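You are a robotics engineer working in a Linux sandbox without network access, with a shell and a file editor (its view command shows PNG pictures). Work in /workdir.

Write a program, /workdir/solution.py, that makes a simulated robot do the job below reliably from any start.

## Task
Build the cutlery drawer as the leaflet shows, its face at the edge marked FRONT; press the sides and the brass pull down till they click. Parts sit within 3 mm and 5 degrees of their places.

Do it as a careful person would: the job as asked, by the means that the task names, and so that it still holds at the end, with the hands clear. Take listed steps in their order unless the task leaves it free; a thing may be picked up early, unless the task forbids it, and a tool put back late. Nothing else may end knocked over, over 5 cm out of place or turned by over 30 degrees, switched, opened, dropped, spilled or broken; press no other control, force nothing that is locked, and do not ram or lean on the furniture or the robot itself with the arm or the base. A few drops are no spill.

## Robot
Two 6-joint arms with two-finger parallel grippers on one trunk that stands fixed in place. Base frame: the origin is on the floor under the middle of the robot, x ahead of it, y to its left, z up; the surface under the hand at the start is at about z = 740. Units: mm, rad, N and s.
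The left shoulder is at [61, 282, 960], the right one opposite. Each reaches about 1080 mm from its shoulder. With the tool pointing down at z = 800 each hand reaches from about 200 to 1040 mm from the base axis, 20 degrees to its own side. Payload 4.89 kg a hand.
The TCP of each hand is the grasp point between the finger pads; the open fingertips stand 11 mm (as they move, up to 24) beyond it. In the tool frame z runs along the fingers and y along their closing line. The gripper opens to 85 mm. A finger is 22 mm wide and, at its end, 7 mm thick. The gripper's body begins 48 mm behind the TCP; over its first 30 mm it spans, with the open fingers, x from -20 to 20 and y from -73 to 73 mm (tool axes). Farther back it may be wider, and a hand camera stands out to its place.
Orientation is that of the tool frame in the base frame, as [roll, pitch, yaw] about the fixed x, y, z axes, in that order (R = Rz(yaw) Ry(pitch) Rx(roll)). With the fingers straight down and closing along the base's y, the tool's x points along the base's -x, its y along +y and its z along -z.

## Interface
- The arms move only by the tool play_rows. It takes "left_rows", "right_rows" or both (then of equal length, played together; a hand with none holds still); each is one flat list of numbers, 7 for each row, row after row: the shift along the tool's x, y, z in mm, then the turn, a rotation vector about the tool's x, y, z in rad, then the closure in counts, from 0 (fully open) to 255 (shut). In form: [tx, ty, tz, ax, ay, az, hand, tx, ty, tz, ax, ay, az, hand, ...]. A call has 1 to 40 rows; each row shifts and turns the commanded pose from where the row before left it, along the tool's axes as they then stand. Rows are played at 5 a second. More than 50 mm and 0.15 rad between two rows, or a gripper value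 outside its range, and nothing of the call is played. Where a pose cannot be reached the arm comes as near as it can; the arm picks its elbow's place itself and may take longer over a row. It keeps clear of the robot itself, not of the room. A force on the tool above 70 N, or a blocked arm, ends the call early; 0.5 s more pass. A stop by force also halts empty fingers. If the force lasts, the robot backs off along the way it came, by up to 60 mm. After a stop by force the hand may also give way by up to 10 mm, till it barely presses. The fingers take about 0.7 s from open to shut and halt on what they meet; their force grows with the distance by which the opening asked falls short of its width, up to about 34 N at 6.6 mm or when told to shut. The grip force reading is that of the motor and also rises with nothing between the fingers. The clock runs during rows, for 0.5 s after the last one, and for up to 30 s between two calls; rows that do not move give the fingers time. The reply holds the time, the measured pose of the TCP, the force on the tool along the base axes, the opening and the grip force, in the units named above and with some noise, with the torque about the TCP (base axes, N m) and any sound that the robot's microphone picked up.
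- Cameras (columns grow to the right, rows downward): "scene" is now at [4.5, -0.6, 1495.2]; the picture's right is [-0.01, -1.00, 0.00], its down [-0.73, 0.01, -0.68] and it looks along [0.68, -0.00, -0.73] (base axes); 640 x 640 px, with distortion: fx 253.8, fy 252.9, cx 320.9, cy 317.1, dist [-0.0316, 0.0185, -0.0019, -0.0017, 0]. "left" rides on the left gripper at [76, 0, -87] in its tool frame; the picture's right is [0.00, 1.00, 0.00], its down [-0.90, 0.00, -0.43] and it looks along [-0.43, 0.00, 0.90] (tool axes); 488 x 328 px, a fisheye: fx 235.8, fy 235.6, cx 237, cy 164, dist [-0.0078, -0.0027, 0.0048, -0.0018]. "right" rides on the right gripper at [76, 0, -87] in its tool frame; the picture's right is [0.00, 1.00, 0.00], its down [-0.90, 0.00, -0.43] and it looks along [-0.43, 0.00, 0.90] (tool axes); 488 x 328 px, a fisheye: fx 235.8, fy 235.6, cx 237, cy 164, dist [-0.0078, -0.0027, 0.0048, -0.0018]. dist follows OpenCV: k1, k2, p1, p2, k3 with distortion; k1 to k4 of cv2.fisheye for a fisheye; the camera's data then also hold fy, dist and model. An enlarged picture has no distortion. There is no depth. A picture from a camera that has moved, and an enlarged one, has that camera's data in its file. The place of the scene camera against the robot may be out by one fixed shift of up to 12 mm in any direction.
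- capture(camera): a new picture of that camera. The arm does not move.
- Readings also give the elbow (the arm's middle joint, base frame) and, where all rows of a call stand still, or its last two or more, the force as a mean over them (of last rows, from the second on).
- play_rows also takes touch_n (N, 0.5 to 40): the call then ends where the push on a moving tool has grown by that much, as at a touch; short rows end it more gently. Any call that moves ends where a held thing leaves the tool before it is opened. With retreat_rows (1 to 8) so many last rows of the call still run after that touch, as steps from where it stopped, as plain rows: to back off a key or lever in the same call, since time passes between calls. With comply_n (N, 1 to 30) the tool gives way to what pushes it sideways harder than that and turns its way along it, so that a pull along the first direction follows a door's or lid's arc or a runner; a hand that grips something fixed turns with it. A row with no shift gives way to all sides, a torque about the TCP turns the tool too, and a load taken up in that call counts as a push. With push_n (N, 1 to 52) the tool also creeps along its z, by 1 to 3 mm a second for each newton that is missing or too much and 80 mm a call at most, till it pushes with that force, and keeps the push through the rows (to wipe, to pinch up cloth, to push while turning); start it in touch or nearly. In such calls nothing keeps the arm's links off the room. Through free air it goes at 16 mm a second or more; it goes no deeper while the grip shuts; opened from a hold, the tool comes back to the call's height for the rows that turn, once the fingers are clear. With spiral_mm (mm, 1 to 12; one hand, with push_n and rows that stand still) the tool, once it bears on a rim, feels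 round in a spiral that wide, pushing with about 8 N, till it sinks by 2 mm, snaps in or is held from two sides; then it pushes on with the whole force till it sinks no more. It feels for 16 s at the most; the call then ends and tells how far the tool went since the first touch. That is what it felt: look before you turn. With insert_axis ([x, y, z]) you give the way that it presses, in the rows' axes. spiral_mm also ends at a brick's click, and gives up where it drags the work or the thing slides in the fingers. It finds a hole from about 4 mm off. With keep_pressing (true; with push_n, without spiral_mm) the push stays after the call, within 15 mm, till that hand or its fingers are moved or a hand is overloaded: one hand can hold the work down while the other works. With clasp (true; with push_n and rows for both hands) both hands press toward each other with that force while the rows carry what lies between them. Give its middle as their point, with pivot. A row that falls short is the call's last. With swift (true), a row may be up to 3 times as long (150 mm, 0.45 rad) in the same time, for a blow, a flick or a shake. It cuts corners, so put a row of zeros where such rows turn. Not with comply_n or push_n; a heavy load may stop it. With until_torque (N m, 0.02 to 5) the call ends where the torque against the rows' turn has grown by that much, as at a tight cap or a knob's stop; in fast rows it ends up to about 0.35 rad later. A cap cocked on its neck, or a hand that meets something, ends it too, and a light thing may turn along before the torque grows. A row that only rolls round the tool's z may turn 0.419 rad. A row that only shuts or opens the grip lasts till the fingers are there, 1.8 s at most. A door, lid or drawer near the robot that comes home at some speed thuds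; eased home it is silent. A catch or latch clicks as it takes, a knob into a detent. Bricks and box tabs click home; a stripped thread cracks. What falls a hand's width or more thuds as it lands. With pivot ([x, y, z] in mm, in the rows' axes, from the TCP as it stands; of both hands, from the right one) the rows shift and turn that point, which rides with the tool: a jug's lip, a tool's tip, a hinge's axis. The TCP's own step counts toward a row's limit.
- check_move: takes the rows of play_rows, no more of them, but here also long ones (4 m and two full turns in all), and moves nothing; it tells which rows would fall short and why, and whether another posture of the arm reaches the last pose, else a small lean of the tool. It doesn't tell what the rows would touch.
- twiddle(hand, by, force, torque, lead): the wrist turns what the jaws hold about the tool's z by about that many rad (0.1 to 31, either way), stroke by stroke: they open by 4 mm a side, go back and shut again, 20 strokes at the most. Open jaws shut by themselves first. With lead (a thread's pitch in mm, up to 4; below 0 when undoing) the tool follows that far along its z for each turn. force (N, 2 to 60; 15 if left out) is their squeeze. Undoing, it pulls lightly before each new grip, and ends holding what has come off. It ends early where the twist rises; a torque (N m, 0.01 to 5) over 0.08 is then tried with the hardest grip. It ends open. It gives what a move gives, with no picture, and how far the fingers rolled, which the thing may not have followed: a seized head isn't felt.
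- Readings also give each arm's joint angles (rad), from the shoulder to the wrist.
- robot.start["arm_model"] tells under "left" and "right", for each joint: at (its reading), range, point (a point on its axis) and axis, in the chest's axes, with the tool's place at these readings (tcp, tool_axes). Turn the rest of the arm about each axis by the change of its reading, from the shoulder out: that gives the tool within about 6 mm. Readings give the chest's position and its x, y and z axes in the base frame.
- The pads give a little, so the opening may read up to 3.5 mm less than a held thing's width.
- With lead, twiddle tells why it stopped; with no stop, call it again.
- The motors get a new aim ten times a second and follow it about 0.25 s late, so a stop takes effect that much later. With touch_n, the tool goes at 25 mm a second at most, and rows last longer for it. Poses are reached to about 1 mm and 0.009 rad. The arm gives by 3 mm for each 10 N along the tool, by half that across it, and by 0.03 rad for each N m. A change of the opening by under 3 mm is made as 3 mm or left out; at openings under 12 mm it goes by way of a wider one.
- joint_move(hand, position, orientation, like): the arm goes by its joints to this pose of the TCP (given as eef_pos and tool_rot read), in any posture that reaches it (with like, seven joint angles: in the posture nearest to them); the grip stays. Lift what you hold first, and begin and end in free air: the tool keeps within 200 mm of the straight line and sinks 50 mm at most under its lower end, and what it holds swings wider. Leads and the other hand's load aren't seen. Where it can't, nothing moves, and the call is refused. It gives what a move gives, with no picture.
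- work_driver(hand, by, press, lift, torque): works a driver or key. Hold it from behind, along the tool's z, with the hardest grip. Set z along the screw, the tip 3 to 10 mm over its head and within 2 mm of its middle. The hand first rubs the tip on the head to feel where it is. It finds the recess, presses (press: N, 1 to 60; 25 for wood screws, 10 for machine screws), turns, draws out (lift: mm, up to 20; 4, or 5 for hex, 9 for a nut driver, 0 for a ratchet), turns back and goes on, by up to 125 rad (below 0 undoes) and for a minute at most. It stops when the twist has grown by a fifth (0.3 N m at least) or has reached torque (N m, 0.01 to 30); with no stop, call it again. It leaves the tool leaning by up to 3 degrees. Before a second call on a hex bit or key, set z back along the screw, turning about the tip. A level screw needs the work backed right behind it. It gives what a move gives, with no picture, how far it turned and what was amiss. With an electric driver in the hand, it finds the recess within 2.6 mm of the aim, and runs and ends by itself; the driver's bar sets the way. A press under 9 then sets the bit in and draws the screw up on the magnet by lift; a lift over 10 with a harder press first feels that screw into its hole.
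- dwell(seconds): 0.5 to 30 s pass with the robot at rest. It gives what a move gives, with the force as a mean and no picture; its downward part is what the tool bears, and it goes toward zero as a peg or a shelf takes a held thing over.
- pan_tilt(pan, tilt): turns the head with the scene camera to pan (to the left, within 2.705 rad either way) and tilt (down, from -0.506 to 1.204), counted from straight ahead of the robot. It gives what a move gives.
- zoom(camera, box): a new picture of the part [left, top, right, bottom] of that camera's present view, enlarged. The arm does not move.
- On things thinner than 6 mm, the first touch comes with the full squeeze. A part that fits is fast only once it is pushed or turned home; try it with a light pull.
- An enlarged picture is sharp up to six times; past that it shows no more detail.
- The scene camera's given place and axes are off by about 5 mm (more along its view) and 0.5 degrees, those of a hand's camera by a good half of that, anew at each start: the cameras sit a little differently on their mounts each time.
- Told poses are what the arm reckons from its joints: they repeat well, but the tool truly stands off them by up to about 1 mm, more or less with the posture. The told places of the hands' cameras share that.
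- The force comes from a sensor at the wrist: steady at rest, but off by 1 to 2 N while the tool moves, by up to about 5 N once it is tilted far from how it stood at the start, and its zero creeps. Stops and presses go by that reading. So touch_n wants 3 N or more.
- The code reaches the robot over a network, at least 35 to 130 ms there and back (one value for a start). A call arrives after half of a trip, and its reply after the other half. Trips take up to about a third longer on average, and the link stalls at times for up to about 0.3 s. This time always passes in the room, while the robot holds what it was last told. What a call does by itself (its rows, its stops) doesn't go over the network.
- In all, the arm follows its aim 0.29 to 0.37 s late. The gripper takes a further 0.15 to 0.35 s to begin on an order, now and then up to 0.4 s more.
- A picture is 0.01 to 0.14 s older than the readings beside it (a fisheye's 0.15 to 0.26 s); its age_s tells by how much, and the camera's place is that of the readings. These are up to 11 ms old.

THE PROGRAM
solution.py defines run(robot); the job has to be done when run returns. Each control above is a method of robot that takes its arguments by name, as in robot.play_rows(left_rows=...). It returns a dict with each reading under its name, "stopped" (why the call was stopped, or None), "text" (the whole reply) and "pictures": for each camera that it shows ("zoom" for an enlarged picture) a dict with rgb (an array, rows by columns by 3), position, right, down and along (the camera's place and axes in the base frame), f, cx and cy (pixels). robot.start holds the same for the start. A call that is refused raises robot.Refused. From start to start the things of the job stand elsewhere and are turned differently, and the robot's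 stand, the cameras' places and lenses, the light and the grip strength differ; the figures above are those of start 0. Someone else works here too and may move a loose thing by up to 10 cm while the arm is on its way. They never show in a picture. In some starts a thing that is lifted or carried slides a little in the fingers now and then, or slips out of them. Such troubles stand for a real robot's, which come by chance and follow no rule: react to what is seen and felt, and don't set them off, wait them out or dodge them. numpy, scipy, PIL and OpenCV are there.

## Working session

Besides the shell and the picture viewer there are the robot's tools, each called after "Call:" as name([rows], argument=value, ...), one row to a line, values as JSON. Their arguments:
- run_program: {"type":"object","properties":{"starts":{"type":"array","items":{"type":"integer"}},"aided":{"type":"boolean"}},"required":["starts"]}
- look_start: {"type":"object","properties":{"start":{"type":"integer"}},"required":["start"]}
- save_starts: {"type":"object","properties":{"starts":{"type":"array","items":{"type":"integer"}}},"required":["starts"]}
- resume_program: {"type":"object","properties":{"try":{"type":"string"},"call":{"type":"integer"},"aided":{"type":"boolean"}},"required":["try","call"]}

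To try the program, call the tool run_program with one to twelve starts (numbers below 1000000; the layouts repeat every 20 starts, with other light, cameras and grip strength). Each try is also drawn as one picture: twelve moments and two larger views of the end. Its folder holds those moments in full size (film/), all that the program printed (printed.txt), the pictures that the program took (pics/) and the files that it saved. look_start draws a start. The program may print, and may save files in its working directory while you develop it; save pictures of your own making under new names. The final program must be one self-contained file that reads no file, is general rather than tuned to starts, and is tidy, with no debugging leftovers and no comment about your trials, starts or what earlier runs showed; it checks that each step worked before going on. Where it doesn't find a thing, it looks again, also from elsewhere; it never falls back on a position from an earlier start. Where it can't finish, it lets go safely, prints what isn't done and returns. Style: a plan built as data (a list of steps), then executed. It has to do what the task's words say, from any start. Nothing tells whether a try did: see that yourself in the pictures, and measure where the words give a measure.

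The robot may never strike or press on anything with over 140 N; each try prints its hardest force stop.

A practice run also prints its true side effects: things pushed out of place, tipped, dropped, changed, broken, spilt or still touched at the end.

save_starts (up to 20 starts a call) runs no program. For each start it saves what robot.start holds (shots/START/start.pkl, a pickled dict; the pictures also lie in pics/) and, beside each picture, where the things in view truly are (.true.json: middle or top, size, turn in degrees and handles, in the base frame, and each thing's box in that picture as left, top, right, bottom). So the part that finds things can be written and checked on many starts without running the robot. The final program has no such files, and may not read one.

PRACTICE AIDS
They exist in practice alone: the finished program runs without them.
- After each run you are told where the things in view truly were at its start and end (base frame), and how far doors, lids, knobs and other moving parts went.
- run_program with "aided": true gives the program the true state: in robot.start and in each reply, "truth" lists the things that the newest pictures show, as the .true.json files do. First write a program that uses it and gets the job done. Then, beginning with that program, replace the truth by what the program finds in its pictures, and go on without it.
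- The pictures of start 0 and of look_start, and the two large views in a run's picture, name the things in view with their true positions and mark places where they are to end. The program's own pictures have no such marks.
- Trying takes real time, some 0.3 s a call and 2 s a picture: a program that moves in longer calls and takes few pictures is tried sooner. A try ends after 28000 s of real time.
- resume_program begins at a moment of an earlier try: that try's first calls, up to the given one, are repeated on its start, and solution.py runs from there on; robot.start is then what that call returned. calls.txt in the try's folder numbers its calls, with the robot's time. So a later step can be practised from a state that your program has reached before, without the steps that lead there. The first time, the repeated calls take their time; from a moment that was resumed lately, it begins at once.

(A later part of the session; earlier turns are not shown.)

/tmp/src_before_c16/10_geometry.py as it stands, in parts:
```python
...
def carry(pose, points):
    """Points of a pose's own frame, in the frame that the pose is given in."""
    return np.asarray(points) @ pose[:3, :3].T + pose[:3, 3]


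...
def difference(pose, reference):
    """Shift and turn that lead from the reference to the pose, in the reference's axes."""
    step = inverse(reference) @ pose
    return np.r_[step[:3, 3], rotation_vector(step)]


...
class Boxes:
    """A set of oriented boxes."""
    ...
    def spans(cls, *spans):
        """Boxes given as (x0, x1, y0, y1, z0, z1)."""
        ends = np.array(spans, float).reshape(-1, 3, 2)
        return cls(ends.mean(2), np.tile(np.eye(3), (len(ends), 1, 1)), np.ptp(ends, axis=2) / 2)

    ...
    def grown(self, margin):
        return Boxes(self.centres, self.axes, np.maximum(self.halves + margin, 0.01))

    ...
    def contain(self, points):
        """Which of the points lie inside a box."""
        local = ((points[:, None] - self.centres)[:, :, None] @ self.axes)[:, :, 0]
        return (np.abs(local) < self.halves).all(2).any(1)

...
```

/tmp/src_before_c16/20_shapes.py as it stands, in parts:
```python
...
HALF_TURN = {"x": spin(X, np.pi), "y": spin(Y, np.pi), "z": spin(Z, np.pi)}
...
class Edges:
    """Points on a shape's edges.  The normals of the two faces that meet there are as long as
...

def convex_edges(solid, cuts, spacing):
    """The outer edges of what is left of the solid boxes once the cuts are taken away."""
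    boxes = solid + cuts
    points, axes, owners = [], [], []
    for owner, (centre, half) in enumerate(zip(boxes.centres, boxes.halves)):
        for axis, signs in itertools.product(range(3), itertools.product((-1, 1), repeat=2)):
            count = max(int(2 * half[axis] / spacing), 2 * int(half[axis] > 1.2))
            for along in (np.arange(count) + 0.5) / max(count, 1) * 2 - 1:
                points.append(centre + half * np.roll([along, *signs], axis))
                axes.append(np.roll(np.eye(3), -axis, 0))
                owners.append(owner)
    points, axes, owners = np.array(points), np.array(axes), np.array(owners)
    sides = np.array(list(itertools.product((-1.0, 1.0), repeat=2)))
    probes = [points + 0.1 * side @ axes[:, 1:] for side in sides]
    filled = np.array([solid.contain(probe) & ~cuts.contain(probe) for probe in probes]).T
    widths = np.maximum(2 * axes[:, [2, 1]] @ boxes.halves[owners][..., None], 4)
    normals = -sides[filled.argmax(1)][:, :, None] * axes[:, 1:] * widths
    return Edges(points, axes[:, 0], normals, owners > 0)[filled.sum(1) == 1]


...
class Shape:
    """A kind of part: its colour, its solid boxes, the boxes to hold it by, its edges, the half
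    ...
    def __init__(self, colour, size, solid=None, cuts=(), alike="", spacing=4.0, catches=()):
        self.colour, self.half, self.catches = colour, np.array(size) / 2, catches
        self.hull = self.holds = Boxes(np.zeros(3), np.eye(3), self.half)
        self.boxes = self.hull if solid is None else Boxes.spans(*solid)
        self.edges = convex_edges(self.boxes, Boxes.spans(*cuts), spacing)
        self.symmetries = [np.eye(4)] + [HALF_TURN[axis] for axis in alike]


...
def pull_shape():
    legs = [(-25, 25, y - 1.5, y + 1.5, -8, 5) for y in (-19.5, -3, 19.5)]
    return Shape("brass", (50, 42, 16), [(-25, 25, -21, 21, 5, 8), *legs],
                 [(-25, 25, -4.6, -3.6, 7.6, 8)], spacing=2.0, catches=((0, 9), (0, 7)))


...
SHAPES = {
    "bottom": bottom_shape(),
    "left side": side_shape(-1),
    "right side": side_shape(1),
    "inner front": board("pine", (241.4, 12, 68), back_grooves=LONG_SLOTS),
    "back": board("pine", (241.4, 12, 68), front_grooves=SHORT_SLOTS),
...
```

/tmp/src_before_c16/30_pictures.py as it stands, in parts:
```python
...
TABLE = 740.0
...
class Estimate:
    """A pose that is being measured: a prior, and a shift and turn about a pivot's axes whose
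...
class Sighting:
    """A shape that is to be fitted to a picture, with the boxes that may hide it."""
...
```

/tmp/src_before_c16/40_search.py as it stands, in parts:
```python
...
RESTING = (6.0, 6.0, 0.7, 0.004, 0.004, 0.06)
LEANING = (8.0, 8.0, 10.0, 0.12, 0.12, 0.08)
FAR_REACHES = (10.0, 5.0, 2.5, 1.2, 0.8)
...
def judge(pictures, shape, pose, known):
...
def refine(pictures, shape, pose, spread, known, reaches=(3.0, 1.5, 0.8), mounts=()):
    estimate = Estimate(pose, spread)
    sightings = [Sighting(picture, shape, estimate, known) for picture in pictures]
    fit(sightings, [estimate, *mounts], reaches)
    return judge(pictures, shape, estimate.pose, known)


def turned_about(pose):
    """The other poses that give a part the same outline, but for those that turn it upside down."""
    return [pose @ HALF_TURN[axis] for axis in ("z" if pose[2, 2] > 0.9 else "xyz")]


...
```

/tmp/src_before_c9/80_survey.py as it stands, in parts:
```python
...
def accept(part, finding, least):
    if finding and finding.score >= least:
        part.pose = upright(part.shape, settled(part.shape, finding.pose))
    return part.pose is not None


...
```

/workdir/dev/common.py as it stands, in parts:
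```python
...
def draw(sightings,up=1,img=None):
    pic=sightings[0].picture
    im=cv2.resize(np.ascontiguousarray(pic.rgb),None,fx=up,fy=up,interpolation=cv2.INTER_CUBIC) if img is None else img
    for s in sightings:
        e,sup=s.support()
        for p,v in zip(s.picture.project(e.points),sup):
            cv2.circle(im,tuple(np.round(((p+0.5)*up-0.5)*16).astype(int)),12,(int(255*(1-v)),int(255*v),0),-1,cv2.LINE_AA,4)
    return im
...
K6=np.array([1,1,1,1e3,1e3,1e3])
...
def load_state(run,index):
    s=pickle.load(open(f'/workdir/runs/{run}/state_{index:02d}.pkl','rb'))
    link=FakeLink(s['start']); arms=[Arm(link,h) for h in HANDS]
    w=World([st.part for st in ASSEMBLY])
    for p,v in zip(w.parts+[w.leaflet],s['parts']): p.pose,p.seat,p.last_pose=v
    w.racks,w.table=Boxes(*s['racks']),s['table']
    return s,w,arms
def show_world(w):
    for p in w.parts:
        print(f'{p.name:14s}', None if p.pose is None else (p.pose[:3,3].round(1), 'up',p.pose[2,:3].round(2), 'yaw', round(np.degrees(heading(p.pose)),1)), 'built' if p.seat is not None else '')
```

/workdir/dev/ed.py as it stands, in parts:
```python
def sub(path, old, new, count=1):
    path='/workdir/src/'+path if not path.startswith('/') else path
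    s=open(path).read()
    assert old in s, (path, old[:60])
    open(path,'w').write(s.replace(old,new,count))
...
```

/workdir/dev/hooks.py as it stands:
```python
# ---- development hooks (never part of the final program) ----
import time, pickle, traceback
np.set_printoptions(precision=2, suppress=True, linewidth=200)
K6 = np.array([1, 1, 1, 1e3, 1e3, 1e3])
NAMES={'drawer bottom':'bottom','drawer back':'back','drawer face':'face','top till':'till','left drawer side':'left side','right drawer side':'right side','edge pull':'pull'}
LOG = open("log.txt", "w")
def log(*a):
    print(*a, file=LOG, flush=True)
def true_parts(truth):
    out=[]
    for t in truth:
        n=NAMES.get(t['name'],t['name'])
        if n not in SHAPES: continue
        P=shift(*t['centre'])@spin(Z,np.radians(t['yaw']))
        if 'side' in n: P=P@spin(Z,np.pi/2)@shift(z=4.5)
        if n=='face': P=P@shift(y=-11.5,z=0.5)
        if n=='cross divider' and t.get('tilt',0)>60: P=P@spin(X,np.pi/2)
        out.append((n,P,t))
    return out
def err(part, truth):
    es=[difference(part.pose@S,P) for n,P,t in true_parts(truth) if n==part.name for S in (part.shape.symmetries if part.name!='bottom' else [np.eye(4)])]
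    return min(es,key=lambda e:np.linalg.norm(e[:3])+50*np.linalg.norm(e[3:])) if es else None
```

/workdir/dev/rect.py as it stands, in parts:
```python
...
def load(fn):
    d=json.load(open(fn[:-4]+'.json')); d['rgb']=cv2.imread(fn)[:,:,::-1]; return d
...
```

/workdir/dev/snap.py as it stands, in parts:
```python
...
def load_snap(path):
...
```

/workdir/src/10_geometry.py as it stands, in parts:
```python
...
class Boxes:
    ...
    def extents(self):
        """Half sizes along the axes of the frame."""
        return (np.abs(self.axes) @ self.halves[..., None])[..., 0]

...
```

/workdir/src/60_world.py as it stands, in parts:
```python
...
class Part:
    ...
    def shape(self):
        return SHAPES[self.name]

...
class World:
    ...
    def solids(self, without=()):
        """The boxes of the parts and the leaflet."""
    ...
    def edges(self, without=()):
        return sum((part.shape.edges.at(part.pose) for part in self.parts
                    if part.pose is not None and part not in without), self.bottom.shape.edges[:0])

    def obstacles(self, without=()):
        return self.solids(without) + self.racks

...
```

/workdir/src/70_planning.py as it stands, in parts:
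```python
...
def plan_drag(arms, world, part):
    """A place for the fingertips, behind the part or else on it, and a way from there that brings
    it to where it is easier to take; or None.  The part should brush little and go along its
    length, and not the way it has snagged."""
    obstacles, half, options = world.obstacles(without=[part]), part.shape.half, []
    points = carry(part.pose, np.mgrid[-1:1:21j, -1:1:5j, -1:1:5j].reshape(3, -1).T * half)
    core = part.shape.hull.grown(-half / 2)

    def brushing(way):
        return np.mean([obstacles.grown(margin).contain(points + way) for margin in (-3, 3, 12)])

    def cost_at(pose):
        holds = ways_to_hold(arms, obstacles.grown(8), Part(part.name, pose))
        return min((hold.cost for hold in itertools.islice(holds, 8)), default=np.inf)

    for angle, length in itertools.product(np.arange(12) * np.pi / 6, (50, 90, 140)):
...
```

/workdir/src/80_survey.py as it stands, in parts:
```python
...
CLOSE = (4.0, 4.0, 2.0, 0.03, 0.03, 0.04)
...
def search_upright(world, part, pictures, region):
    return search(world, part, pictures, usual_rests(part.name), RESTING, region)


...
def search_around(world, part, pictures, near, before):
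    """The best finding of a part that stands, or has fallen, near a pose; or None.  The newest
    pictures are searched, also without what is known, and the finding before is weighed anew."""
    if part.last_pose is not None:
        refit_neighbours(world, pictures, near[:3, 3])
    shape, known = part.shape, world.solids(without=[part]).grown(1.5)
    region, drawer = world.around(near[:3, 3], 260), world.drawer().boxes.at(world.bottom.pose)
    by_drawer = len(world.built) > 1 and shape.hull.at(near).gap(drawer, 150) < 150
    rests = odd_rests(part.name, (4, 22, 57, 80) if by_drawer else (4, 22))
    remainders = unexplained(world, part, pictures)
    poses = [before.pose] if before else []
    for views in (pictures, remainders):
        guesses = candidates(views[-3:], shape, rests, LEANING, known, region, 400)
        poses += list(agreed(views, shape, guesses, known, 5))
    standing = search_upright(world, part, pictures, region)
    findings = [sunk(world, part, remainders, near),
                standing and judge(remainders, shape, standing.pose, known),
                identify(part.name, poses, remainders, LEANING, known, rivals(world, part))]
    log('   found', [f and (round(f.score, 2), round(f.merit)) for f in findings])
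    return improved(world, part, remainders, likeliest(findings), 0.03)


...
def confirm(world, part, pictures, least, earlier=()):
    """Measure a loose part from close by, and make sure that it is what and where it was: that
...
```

View /workdir/pics/v.png

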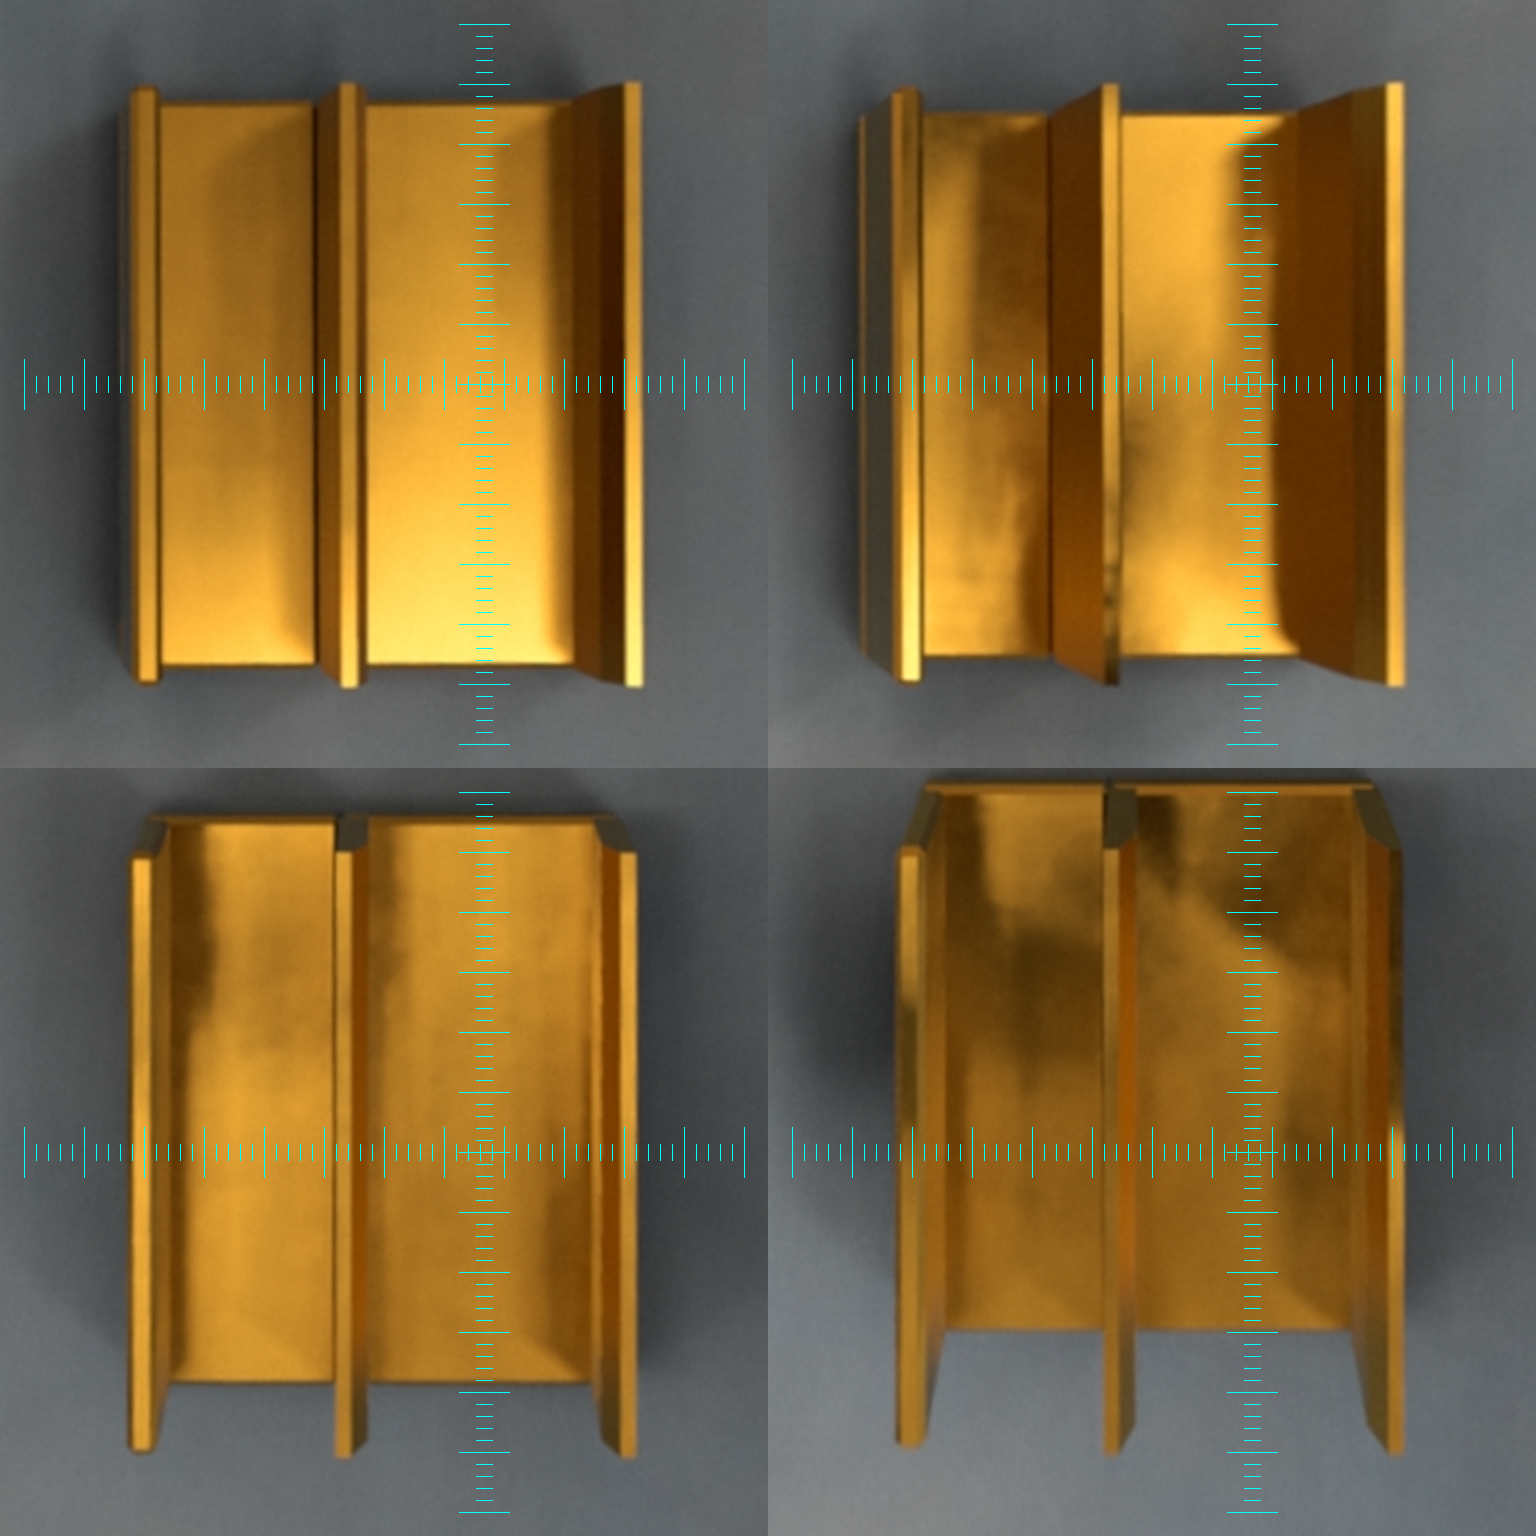

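```bash
cd /workdir && export OMP_NUM_THREADS=1 OPENBLAS_NUM_THREADS=1 && cat > /tmp/t.py <<'EOF'
exec(open('/workdir/dev/snap.py').read())
d,w,part,pics=load_snap('044_start54:637')
before=part.pose; ims=[]
def show(pose):
    for p in pics: ims.append(cv2.resize(draw([Sighting(p,part.shape,Estimate(pose,RESTING),Boxes())],2)[:976,:976] if p.rgb.shape[0]==488 else np.pad(draw([Sighting(p,part.shape,Estimate(pose,RESTING),Boxes())],2),((0,320),(0,0),(0,0))),(600,600)))
show(before)
known=w.solids(without=[part]).grown(1.5)
f=refine(pics,part.shape,before,CLOSE,known); print(f.score,f.evidence,difference(f.pose,before)*K6)
for way in turned_about(f.pose):
    g=judge(pics,part.shape,way,known); print(g.score,g.evidence)
f=refine(pics,part.shape,before,LEANING,known,FAR_REACHES); print(f.score,f.evidence,difference(f.pose,before)*K6)
try: confirm(w,part,pics,0.3)
except Setback as e: print(e)
print(difference(part.pose,before)*K6)
show(part.pose)
cv2.imwrite('/workdir/pics/v.png',np.vstack([np.hstack(ims[:2]),np.hstack(ims[2:])])[...,::-1])
EOF
python3 /tmp/t.py
```

```text
0.6409178835138114 9.064023638248731 [-0.27 -1.21  1.78 -1.81  0.99  5.82]
0.39890423237216505 -3.5734647418537087
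0.4822421756377231 11.29452557849728
0.47864150549167683 -12.182829470913731
0.6675522313534289 8.161811673355968 [   0.01   -1.31    1.15  -10.45 -125.55    7.59]
the pull stands otherwise than it seemed
[  -0.21   -1.26    2.07   -5.73 3138.82  -12.37]
```

View /workdir/pics/v.png

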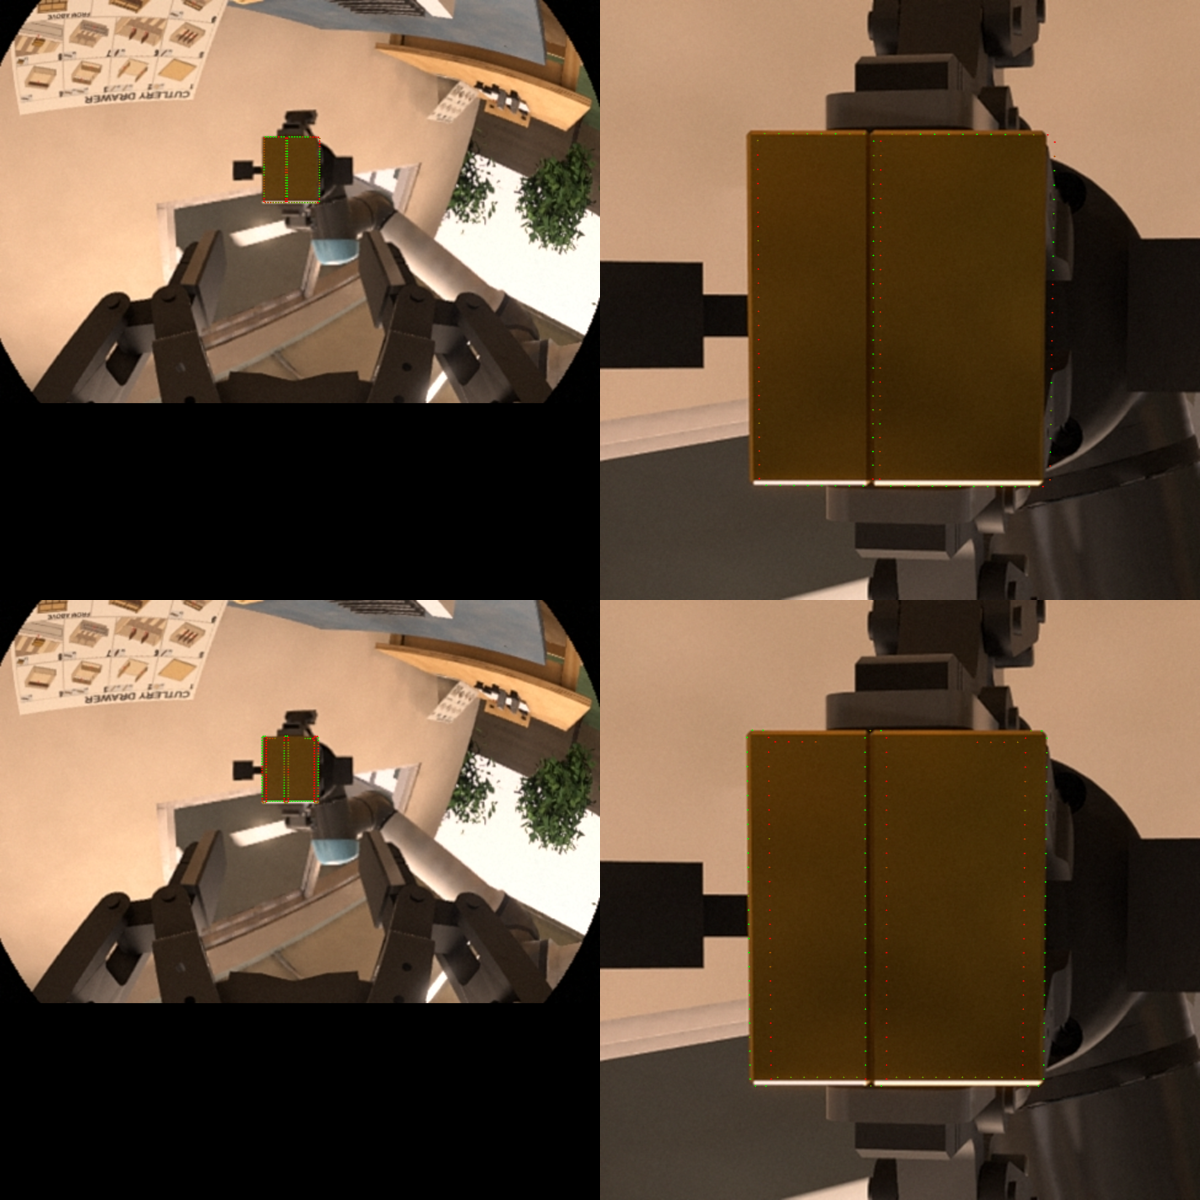

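```bash
cd /workdir && export OMP_NUM_THREADS=1 OPENBLAS_NUM_THREADS=1 && python3 - <<'EOF'
exec(open('dev/ed.py').read())
sub('20_shapes.py','''def convex_edges(solid, cuts, spacing):
    """The outer edges of what is left of the solid boxes once the cuts are taken away."""
    boxes = solid + cuts
    points, axes, owners = [], [], []
    for owner, (centre, half) in enumerate(zip(boxes.centres, boxes.halves)):
''','''def convex_edges(solid, cuts, hull, spacing):
    """The outer edges of what is left of the solid boxes once the cuts are taken away.  Those
    that aren't also edges of the hull are details."""
    boxes = solid + cuts
    points, axes, halves = [], [], []
    for centre, half in zip(boxes.centres, boxes.halves):
''')
sub('20_shapes.py','''                owners.append(owner)
    points, axes, owners = np.array(points), np.array(axes), np.array(owners)
''','''                halves.append(half)
    points, axes, halves = np.array(points), np.array(axes), np.array(halves)
''')
sub('20_shapes.py','boxes.halves[owners][..., None]','halves[..., None]')
sub('20_shapes.py','''    return Edges(points, axes[:, 0], normals, owners > 0)[filled.sum(1) == 1]
''','''    details = np.isclose(np.abs(points), hull.halves).sum(1) < 2
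    return Edges(points, axes[:, 0], normals, details)[filled.sum(1) == 1]
''')
sub('20_shapes.py','Boxes.spans(*cuts), spacing)','Boxes.spans(*cuts), self.hull, spacing)')
sub('20_shapes.py','''    legs = [(-25, 25, y - 1.5, y + 1.5, -8, 5) for y in (-19.5, -3, 19.5)]
    return Shape("brass", (50, 42, 16), [(-25, 25, -21, 21, 5, 8), *legs],
                 [(-25, 25, -4.6, -3.6, 7.6, 8)], spacing=2.0, catches=((0, 9), (0, 7)))
''','''    legs = [(-25, 25, *span, -8, 5) for span in ((-21, -18.8), (-4, -1.3), (18.3, 21))]
    tapers = [(-25, 25, *span, -8, -4.5) for span in ((-2.7, -1.3), (18.3, 19.7))]
    return Shape("brass", (50, 42, 16), [(-25, 25, -21, 21, 5, 8), *legs],
                 [(-25, 25, -4.6, -3.6, 7.6, 8), *tapers], spacing=2.0, catches=((0, 9), (0, 7)))
''')
EOF
python3 /tmp/t.py; cat > /tmp/t3.py <<'EOF'
exec(open('/workdir/dev/snap.py').read())
for n,s in SHAPES.items(): print(n,len(s.edges.points),s.edges.details.sum())
for n,flip in ((621,0),(624,0),(632,0),(651,1),(654,1)):
    d,w,part,pics=load_snap(f'044_start54:{n}')
    pose=part.pose@HALF_TURN['y'] if flip else part.pose
    pics=[p for p in pics if p.cam!='scene']
    f=refine(pics,part.shape,pose,LEANING,Boxes(),FAR_REACHES); print(n,round(f.score,2),round(f.evidence),[(round(g.score,2),round(g.evidence)) for a in 'xyz' for g in [refine(pics,part.shape,f.pose@HALF_TURN[a],CLOSE,Boxes())]])
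EOF
python3 /tmp/t3.py; cat dev/t_find3.py dev/cmp_find.py
```

```text
0.6409178835138114 9.064023638248731 [-0.27 -1.21  1.78 -1.81  0.99  5.82]
0.34463732707359684 -20.15420818438401
0.43561057298569156 -2.024774364023738
0.47864150549167683 -12.182829470913731
0.6753026857615402 8.718554595326793 [   0.09   -1.29    1.58  -13.77 -140.23    8.06]
[-0.27 -1.21  1.78 -1.81  0.99  5.82]
bottom 588 48
left side 660 220
right side 660 220
inner front 576 168
back 524 112
cross divider 578 210
long divider 300 0
short divider 148 0
face 694 198
pull 462 284
till 462 152
leaflet 372 0
621 0.61 122 [(np.float64(0.37), -39), (np.float64(0.51), 14), (np.float64(0.35), -21)]
624 0.57 220 [(np.float64(0.37), -69), (np.float64(0.51), 27), (np.float64(0.38), -1)]
632 0.51 45 [(np.float64(0.35), -13), (np.float64(0.44), 9), (np.float64(0.43), 1)]
651 0.61 114 [(np.float64(0.3), -35), (np.float64(0.48), 31), (np.float64(0.42), 5)]
654 0.62 251 [(np.float64(0.32), -63), (np.float64(0.47), 55), (np.float64(0.42), -1)]
# regression: search_around on the first look_for after each drop.  args: TAG 0|1
exec(open('/workdir/dev/snap.py').read())
out={}
for run,seq in pickle.load(open('/workdir/data/findset.pkl','rb'))[int(sys.argv[2])::2]:
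    prev=None
    for n in seq[:3]:
        d,w,part,pics=load_snap(f'{run}:{n}'); t=time.process_time()
        r=search_around(w,part,pics,d['last'],*([prev] if search_around.__code__.co_argcount>4 else [])); prev=r
        out[f'{run}:{n}']=(part.name,r and r.score,r and r.pose,time.process_time()-t)
pickle.dump(out,open(f'/tmp/find_{sys.argv[1]}_{sys.argv[2]}.pkl','wb'))
exec(open('/workdir/dev/common.py').read())
L=lambda t:{**pickle.load(open(f'/tmp/find_{t}_0.pkl','rb')),**pickle.load(open(f'/tmp/find_{t}_1.pkl','rb'))}
A,B=L(sys.argv[1]),L(sys.argv[2]); print(len(A),np.mean([v[3] for v in A.values()]),np.mean([v[3] for v in B.values()]))
for k in sorted(A):
    a,b=A[k],B[k]
    if a[2] is None or b[2] is None:
        if (a[2] is None)!=(b[2] is None): print(k,a[:2],b[:2])
        continue
    S=SHAPES[a[0]]; dist=apart(S,nearest_alike(S,a[2],b[2]),b[2])
    if dist>3 or abs(a[1]-b[1])>0.05: print(k,a[0],'%.2f %.2f'%(a[1],b[1]),round(dist),a[2][:3,3].round(0),a[2][2,:3].round(1),b[2][:3,3].round(0),b[2][2,:3].round(1))
```

```bash
cd /workdir && export OMP_NUM_THREADS=1 OPENBLAS_NUM_THREADS=1 && python3 - <<'EOF'
exec(open('dev/ed.py').read())
sub('80_survey.py','''    standing = search_upright(world, part, pictures, region)
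''','''    standing = search_upright(world, part, pictures, region)
    if standing and part.last_pose is not None:
        poses.append(standing.pose @ HALF_TURN["y"])
''')
sub('70_planning.py','''        return min((hold.cost for hold in itertools.islice(holds, 8)), default=np.inf)
''','''        shadow = carry(pose, grid) * (1, 1, 0) + (TABLE + 15) * Z
        return min((hold.cost for hold in itertools.islice(holds, 8)),
                   default=60 + 60 * obstacles.grown(10).contain(shadow).mean())
''')
sub('70_planning.py','''    points = carry(part.pose, np.mgrid[-1:1:21j, -1:1:5j, -1:1:5j].reshape(3, -1).T * half)
    core = part.shape.hull.grown(-half / 2)
''','''    grid = np.mgrid[-1:1:21j, -1:1:5j, -1:1:5j].reshape(3, -1).T * half
    points, core = carry(part.pose, grid), part.shape.hull.grown(-half / 2)
''')
sub('70_planning.py','''    it to where it is easier to take; or None.  The part should brush little and go along its
    length, and not the way it has snagged."""''','''    it to where it is easier to take, or at least off other things; or None.  The part should
    brush little and go along its length, and not the way it has snagged."""''')
EOF
cat > /tmp/t4.py <<'EOF'
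exec(open('/workdir/dev/snap.py').read())
d,w,part,pics=load_snap('044_start55:468')
s,_,arms=load_state('044_start55',12)
w.racks=Boxes(w.racks.centres,w.racks.axes,np.where(w.racks.halves==66,80,w.racks.halves))
r=search_around(w,part,pics,d['last'],None); w.accept(part,r,.5); show_world(w)
t=time.time(); print(plan_drag(arms,w,part),time.time()-t)
EOF
python3 /tmp/t4.py; cat dev/x_a.py; cat dev/build.sh
(python3 dev/t_find3.py new7 0 > /tmp/f0.txt 2>&1 &) 
```

```text
bottom         (array([728.4,  -7.2, 746.1]), 'up', array([0., 0., 1.]), 'yaw', np.float64(-96.6)) built
left side      (array([742.5, 115. , 786.1]), 'up', array([0., 0., 1.]), 'yaw', np.float64(-6.6)) built
right side     (array([ 714.2, -129.4,  786.1]), 'up', array([0., 0., 1.]), 'yaw', np.float64(-6.6)) built
inner front    (array([606.2,   6.9, 786.1]), 'up', array([0., 0., 1.]), 'yaw', np.float64(-96.6)) built
back           (array([850.6, -21.3, 786.1]), 'up', array([0., 0., 1.]), 'yaw', np.float64(-96.6)) built
cross divider  (array([786. , -13.8, 774.6]), 'up', array([0., 0., 1.]), 'yaw', np.float64(-96.6)) built
long divider   (array([702.7,  54.2, 774.6]), 'up', array([0., 0., 1.]), 'yaw', np.float64(-6.6)) built
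long divider   (array([696.1,  -3.4, 774.6]), 'up', array([0., 0., 1.]), 'yaw', np.float64(-6.6)) built
long divider   (array([689.4, -61.1, 774.6]), 'up', array([0., 0., 1.]), 'yaw', np.float64(-6.6)) built
short divider  (array([822.7,  20.9, 774.6]), 'up', array([0., 0., 1.]), 'yaw', np.float64(-6.6)) built
short divider  (array([813.8, -56. , 774.6]), 'up', array([0., 0., 1.]), 'yaw', np.float64(-6.6)) built
face           (array([ 794.9, -276.2,  810.7]), 'up', array([-0.15, -0.99, -0.  ]), 'yaw', np.float64(-98.0)) 
pull           (array([633.7, 302. , 748. ]), 'up', array([ 0., -0.,  1.]), 'yaw', np.float64(-103.6)) 
till           (array([ 984.7, -424.1,  751. ]), 'up', array([0., 0., 1.]), 'yaw', np.float64(52.9)) 
(array([ 794.9 , -276.24,  820.3 ]), array([129.82,  52.41,   0.  ])) 8.67653775215149
RESUME=('035_start229',13); STOP_AT=14; LOST=(449,'pull',(945,389,748),1)
#!/bin/bash
# usage: build.sh [extra files appended]
cd /workdir; cat src/[0-9]*.py "$@" > solution.py; python3 -m py_compile solution.py
```

```bash
cd /workdir && python3 - <<'EOF'
import pickle,glob,numpy as np
for f in glob.glob('runs/044_*/state_*.pkl'):
    s=pickle.load(open(f,'rb')); c,a,h=s['racks']; s['racks']=(c,a,np.where(h==66,80,h)); pickle.dump(s,open(f,'wb'))
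EOF
echo "RESUME=('044_start55',12); STOP_AT=13; LOST=(463,'face',(700,-167,897))" > dev/x_a.py; bash dev/build.sh dev/hooks.py dev/hooks2.py dev/x_a.py; sed -n 460,464p runs/044_start55/calls.txt
```

```text
460 858.1 s play_rows
461 860.4 s play_rows
462 862.7 s play_rows
463 864.1 s play_rows
464 868.3 s play_rows
```

Call:
resume_program(try="044_start55", call=463)

```text
start 55: the program ran to its end; ended at 3661 s after 884 calls; force stops 0; side effects: none; picture: runs/045_start55/film.png
truly, at the start (base frame, mm): drawer bottom middle [783.0, -29.0, 746.0], turned -100.0 degrees; inner front middle [725.0, -345.0, 784.0], turned -90.0 degrees; drawer back middle [770.0, -345.0, 784.0], turned -90.0 degrees; cross divider middle [617.0, -324.0, 762.0], turned -93.0 degrees; long divider middle [815.0, 260.0, 772.0], turned 0.0 degrees; long divider middle [815.0, 298.0, 772.0], turned 0.0 degrees; long divider middle [815.0, 336.0, 772.0], turned 0.0 degrees; short divider middle [769.0, 374.0, 772.0], turned 0.0 degrees; short divider middle [861.0, 374.0, 772.0], turned 0.0 degrees; drawer face middle [832.0, -345.0, 797.0], turned -90.0 degrees; top till middle [986.0, -425.0, 751.0], turned 53.0 degrees; left drawer side middle [815.0, 219.0, 779.0], turned -90.0 degrees; right drawer side middle [815.0, 175.0, 779.0], turned -90.0 degrees; edge pull middle [635.0, 302.0, 748.0], turned -104.0 degrees
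truly, at the end (base frame, mm):
```

```bash
cd /workdir; cut -c1-200 runs/045_start55/log.txt | head -70
```

```text
[864s #463 cpu1] get_clear
STEP 12 #463 face
[864s #463 cpu1] build_in face
[864s #463 cpu1] find face
[864s #463 cpu1] look_for face 
   found [(np.float64(0.06), -149), (np.float64(0.01), -7), (np.float64(0.89), 328)]
   at [ 794.34 -276.13  810.91] up [-0.15 -0.99 -0.01] err None
[870s #468 cpu27] park face
[870s #468 cpu40] drag face   
[917s #474 cpu41] get_clear
[920s #476 cpu41] find face
[920s #476 cpu41] look_for face 
   found [(np.float64(0.22), -77), (np.float64(0.41), 66), (np.float64(0.86), 466)]
   at [ 871.69 -244.85  785.33] up [-0.   -0.54 -0.84] err None
[924s #481 cpu67] park face
[924s #481 cpu185] park face
[924s #481 cpu186] pick  face
   scores (np.float64(0.8), np.float64(0.8))
   confirm [-0.7 -1.  -3.4 -6.8 29.3  1.5] err None
   scores (np.float64(0.65), np.float64(0.76))
   confirm [-0.5 -0.8  0.5 -4.  -1.5 -2. ] err None
[970s #490 cpu187] set_down right 
   part 0.62 [  1.9  -0.5   2.6  -0.4 -23.4  -0.4] err None
[983s #498 cpu189] park face
[983s #498 cpu237] park face
[983s #498 cpu238] pick  face
   scores (np.float64(0.76), np.float64(0.76))
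   confirm [ 0.2  0.8  0.  -0.   0.   0.9] err None
   scores (np.float64(0.75), np.float64(0.69))
   confirm [-0.2  0.1  0.  -0.  -0.   0.5] err None
[1024s #506 cpu238] set_down right 
   part 0.69 [-0.2 -0.3 -0.5 -0.4  3.5 -0.4] err None
[1034s #513 cpu241] park face
[1034s #513 cpu291] park face
[1034s #513 cpu292] pick  face
   scores (np.float64(0.8), np.float64(0.8))
   confirm [-1.  -0.   0.  -0.   0.   1.8] err None
   scores (np.float64(0.74), np.float64(0.69))
   confirm [ 0.8 -0.6  0.   0.   0.  -1.2] err None
[1076s #522 cpu292] set_down right 
   part 0.64 [-0.2 -0.4 -1.  -0.5  3.9 -0.5] err None
SETBACK no hand can take the face to its seat
[1085s #529 cpu294] get_clear
[1087s #530 cpu294] build_in face
[1087s #530 cpu294] find face
[1087s #530 cpu294] look_for face 
   found [(np.float64(0.64), 244), (np.float64(0.55), 172), (np.float64(0.65), 249)]
   at [ 791.01 -594.46  786.83] up [ 0.  0. -1.] err None
   found [(np.float64(0.71), 562), (np.float64(0.57), 375), (np.float64(0.71), 561)]
   at [ 790.88 -594.36  787.05] up [ 0. -0. -1.] err None
[1109s #539 cpu329] park face
[1109s #539 cpu378] park face
[1109s #539 cpu379] pick  face
   scores (np.float64(0.75), np.float64(0.75))
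   confirm [ 0.9 -0.3  0.  -0.  -0.  -0.8] err None
   scores (np.float64(0.74), np.float64(0.7))
   confirm [-0.1 -0.1  0.  -0.  -0.   0.2] err None
[1156s #550 cpu379] set_down right 
   part 0.64 [-0.3 -0.3 -0.6 -0.5  1.6 -0.3] err None
[1165s #557 cpu382] park face
[1165s #557 cpu433] park face
[1165s #557 cpu433] pick  face
   scores (np.float64(0.75), np.float64(0.75))
   confirm [ 0.5  0.5  0.   0.  -0.  -7. ] err None
   scores (np.float64(0.75), np.float64(0.71))
   confirm [-0.2 -0.   0.   0.  -0.   0.3] err None
[1206s #565 cpu434] set_down right 
   part 0.64 [-0.1 -0.4 -0.9 -0.5  6.  -0.5] err None
[1215s #572 cpu436] park face
[1215s #572 cpu487] park face
```

```bash
cd /workdir && export OMP_NUM_THREADS=1 OPENBLAS_NUM_THREADS=1 && cat /tmp/f0.txt; (python3 dev/t_find3.py new7 1 > /tmp/f1.txt 2>&1 &); cat src/50_arm.py | sed -n 1,215p; cat dev/t_hand.py
```

```text
# ---------------------------------------------------------------------------------------------
# The arms
# ---------------------------------------------------------------------------------------------

FULL_OPENING = 85.0
POINT_DOWN = np.diag([-1.0, 1.0, -1.0, 1.0])
CAMERA_MOUNT = shift(76, 0, -87) @ spin(Y, -0.445)
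TURN_LIMIT = 3.02
LINK_WIDTHS = np.array([120.0, 115.0, 95.0, 90.0, 90.0, 85.0])
JOINT_CAPS = np.array([60.0, 57.0, 47.0, 45.0, 45.0, 0.0])


def tip_reach(opening):
    """How far the fingertips stand beyond the TCP."""
    return 24.0 - 57.0 * (1 - np.sqrt(1 - ((opening / 2 - 6.5) / 57.0) ** 2))


@lru_cache(maxsize=None)
def gripper_boxes(opening):
    """The gripper with its camera, in the tool frame; the first four boxes are the fingers."""
    pad, tip = opening / 2, tip_reach(opening)
    knuckle = 57 + 5 * opening / FULL_OPENING, -63 - 24 * opening / FULL_OPENING
    layers = [(11, pad, pad + 7.5, tip - 38, tip),
              (11, pad + 3, pad + 13, tip - 38, tip - 10),
              (14, pad, pad + 21, tip - 45, tip - 38),
              (14, pad, pad + 31.5, tip - 57, tip - 45),
              (19, 7 + pad / 4, pad + 20, -60, tip - 50),
              (20, 0, knuckle[0] + 7, -95, -56)]
    spans = [(-x, x, side * y0, side * y1, z0, z1)
             for x, y0, y1, z0, z1 in layers for side in (-1, 1)]
    couplers = Boxes.bars([(0, side * (pad + 25.5), tip - 51) for side in (-1, 1)],
                          [(0, side * knuckle[0], knuckle[1]) for side in (-1, 1)], 13, 22)
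    body = Boxes.spans(*spans, (-19, 19, -36, 36, -62, -51), (-30, 30, -42, 42, -88, -64),
                       (-40, 40, -44, 44, -200, -88), (-58, -30, -18, 18, -126, -79))
    camera = Boxes.spans((-13, 13, -16, 16, -30, -1), (-48, -13, -7, 7, -24, -11))
    return body + couplers + camera.at(CAMERA_MOUNT)


def look_down(place, yaw=0.0):
    return shift(*place) @ spin(Z, yaw) @ POINT_DOWN


@dataclass
class Posture:
    """How an arm stands: its reach to spare, its last joint's angle and its links' ends."""
    spare: float
    turn: float
    links: np.ndarray

    @property
    def feasible(self):
        return self.spare > -2 and abs(self.turn) < TURN_LIMIT

    @property
    def easy(self):
        """Whether there is room left for corrections."""
        return self.spare > 4 and abs(self.turn) < TURN_LIMIT - 0.05

    @property
    def strain(self):
        return max(0, 30 - self.spare) / 25 + 10 * max(0, abs(self.turn) - TURN_LIMIT + 0.2)

    def boxes(self, overhangs=0.0):
        """The links, each longer at both ends by its overhang."""
        more = unit(np.diff(self.links, axis=0)) * np.reshape(overhangs, (-1, 1))
        return Boxes.bars(self.links[:-1] - more, self.links[1:] + more, LINK_WIDTHS, LINK_WIDTHS,
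                          X + 0.3 * Y)


class Arm:
    """One arm: its kinematics, its moves and its load, whose pose in the tool frame is the hold."""

    def __init__(self, link, side):
        self.link, self.side = link, side
        self.sign = 1.0 if side == "left" else -1.0
        model = link.readings["arm_model"][side]
        points, across = np.array(model["point"]), unit(np.array(model["axis"][1]))
        in_plane = points - np.outer((points - points[0]) @ across, across)
        tool_z = np.array(model["tool_axes"])[2]
        wrist_axis = np.array(model["axis"][5])
        wrist = points[5] + wrist_axis * ((points[6] - points[5]) @ wrist_axis)
        self.base = np.array(link.readings["chest position"]) + points[0]
        self.upper = np.linalg.norm(in_plane[3] - in_plane[1])
        self.fore = np.linalg.norm(in_plane[4] - in_plane[3])
        self.offset = (wrist - points[0]) @ across
        self.wrist_length = abs((wrist - points[4]) @ wrist_axis)
        self.tool_length = abs((model["tcp"] - wrist) @ tool_z)
        self.pitch_limit = model["range"][4][1] - 0.1
        self.aim, self.closure = self.pose, 0
        self.load, self.hold, self.grasp = None, None, None

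    @property
    def pose(self):
        pose = shift(*self.link.readings[f"{self.side}_eef_pos"])
        angles = self.link.readings[f"{self.side}_tool_rot"]
        pose[:3, :3] = Rotation.from_euler("xyz", angles).as_matrix()
        return pose

    @property
    def opening(self):
        return self.link.readings[f"{self.side}_gripper_width"]

    @property
    def force(self):
        return np.array(self.link.readings[f"{self.side}_force"])

    def boxes(self, overhangs=0.0):
        gripper = gripper_boxes(round(self.opening)).at(self.pose)
        return gripper + self.posture(self.pose).boxes(overhangs)

    def moving(self):
        """The boxes of the gripper and its load, in the tool frame."""
        gripper = gripper_boxes(round(self.opening))
        return gripper + self.load.shape.boxes.at(self.hold) if self.load else gripper

    def posture(self, pose):
        """The elbow-up posture that gives this pose."""
        wrist = pose[:3, 3] - self.tool_length * pose[:3, 2] - self.base
        radius = max(np.hypot(*wrist[:2]), 200.0)
        azimuth = np.arctan2(wrist[1], wrist[0]) - np.arcsin(self.offset / radius)
        ahead = np.array([np.cos(azimuth), np.sin(azimuth), 0.0])
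        across = np.array([-ahead[1], ahead[0], 0.0])
        tool_ahead, tool_up = pose[:3, 2] @ ahead, pose[2, 2]
        bend = np.hypot(tool_ahead, tool_up)
        wrist_axis = (tool_ahead * Z - tool_up * ahead) / max(bend, 1e-6)
        end = wrist - self.wrist_length * wrist_axis - self.offset * across
        span = np.linalg.norm(end)
        cosine = (span ** 2 + self.upper ** 2 - self.fore ** 2) / (2 * span * self.upper)
        rise = np.arctan2(end[2], end @ ahead) + np.arccos(np.clip(cosine, -1, 1))
        elbow = self.upper * (np.cos(rise) * ahead + np.sin(rise) * Z)
        forearm = np.arctan2((end - elbow) @ ahead, (end - elbow)[2]) % (2 * np.pi)
        pitch = forearm + np.arctan2(tool_ahead, -tool_up)
        spare = min(self.upper + self.fore - 4 - span, span - 260, 400 * (bend - 0.45),
                    400 * (self.pitch_limit - pitch))
        inside = self.offset * across
        links = self.base + np.array([inside, elbow + inside, elbow, end, end + inside, wrist,
                                      wrist + 140 * pose[:3, 2]])
        turn = np.arctan2(wrist_axis @ pose[:3, 1], -wrist_axis @ pose[:3, 0])
        return Posture(spare, turn, links)

    def way(self, start, goal, step=45.0, turn_step=0.13):
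        """Poses on the straight way to the goal; the wrist turns round the side it has room on."""
        axis = np.cross(start[:3, 2], goal[:3, 2])
        swing = unit(axis) * np.arctan2(np.linalg.norm(axis), start[:3, 2] @ goal[:3, 2])
        twist = heading(inverse(make_pose(turn=swing) @ start) @ goal)
        by_joint = self.posture(goal).turn - self.posture(start).turn
        twist += 2 * np.pi * round((by_joint - twist) / (2 * np.pi))
        travel = goal[:3, 3] - start[:3, 3]
        count = int(max(1, np.ceil(np.linalg.norm(travel) / step),
                        np.ceil(np.hypot(twist, np.linalg.norm(swing)) / turn_step)))
        return [moved_to(make_pose(turn=swing * t) @ start @ spin(Z, twist * t),
                         start[:3, 3] + travel * t) for t in np.arange(1, count + 1) / count]

    def rows(self, poses):
        """The rows that lead through the poses, with the aim that each one leaves."""
        rows, aims, aim = [], [], self.aim
        for pose in poses:
            step = difference(pose, aim)
            step = np.r_[step[:3].round(1), step[3:].round(4)]
            aim = aim @ make_pose(step[:3], step[3:])
            rows.append([*map(float, step), self.closure])
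            aims.append(aim)
        return rows, aims

    def play(self, poses, **options):
        """Move through the poses; returns why the move was stopped, or None."""
        for first in range(0, len(poses), 40):
            rows, aims = self.rows(poses[first:first + 40])
            reply = self.link.call("play_rows", **{f"{self.side}_rows": sum(rows, [])}, **options)
            self.aim = self.pose if reply["stopped"] or "push_n" in options else aims[-1]
            if self.load:
                self.follow_load(reply["stopped"] or "")
            if reply["stopped"]:
                return reply["stopped"]
        return None

    def follow_load(self, stop):
        self.load.pose = self.pose @ self.hold
        if "left the tool" in stop or self.opening < self.grasp.width - 4.5:
            part, self.load = self.load, None
            part.lose()
            raise Setback(f"the {part.name} slipped out of the {self.side} hand")

    def move(self, *goals, step=45.0):
        """Go through free air, on straight ways through the goals, and come to rest at the last."""
        poses = [self.aim]
        for goal in goals:
            poses += self.way(poses[-1], goal, step)
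        for _ in range(3):
            stopped = self.play(poses[1:] + poses[-1:])
            if stopped:
                raise Setback(f"the {self.side} hand was stopped: {stopped}")
            astray = np.abs(difference(self.pose, goals[-1]))
            if astray[:3].max() < 1.0 and astray[3:].max() < 0.009:
                return
            self.aim = self.pose
            poses = [self.aim, *self.way(self.aim, goals[-1])]
        if astray[:3].max() > 6:
            raise Setback(f"the {self.side} hand fell short of its goal")

    def touch(self, goal, force):
        """Go slowly toward the goal; returns whether something was met on the way."""
        return self.play(self.way(self.aim, goal, 4.0), touch_n=force) is not None

    def set_opening(self, opening):
        closure = int(round(255 * (1 - np.clip(opening / FULL_OPENING, 0, 1))))
        if closure != self.closure:
            self.closure = closure
            self.play([self.aim])


class Link:
    """The line to the robot; it keeps the newest readings, and counts the catches that hold."""

    def __init__(self, robot):
exec(open('/workdir/dev/snap.py').read())
run,call=sys.argv[1].split(':')
s,w0,arms=load_state(run,int(sys.argv[2]))
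d,w,part,pics=load_snap(sys.argv[1])
print(part.name,part.pose)
step=[st for st in ASSEMBLY if st.part==part.name][0]
goal=w.bottom.pose@step.seat
t=time.time(); h=plan_handover(arms,w,part,goal); print(time.time()-t)
g,m,tk=h
print(g.arm.side,'\n',g.grasp.tool,'\n',tk.arm.side,'\n',tk.grasp.tool,'\n',m)
for hold in (g,tk):
    for back in (0,110):
        P=m@hold.grasp.tool@shift(z=-back); po=hold.arm.posture(P)
        print(hold.arm.side,back,P[:3,3],'z',P[:3,2],'x',P[:3,0],'spare',po.spare,'turn',po.turn,'\n',po.links)
for side in HANDS: print(s['start']['arm_model'][side]['range'], s['start']['arm_model'][side]['at'])
```

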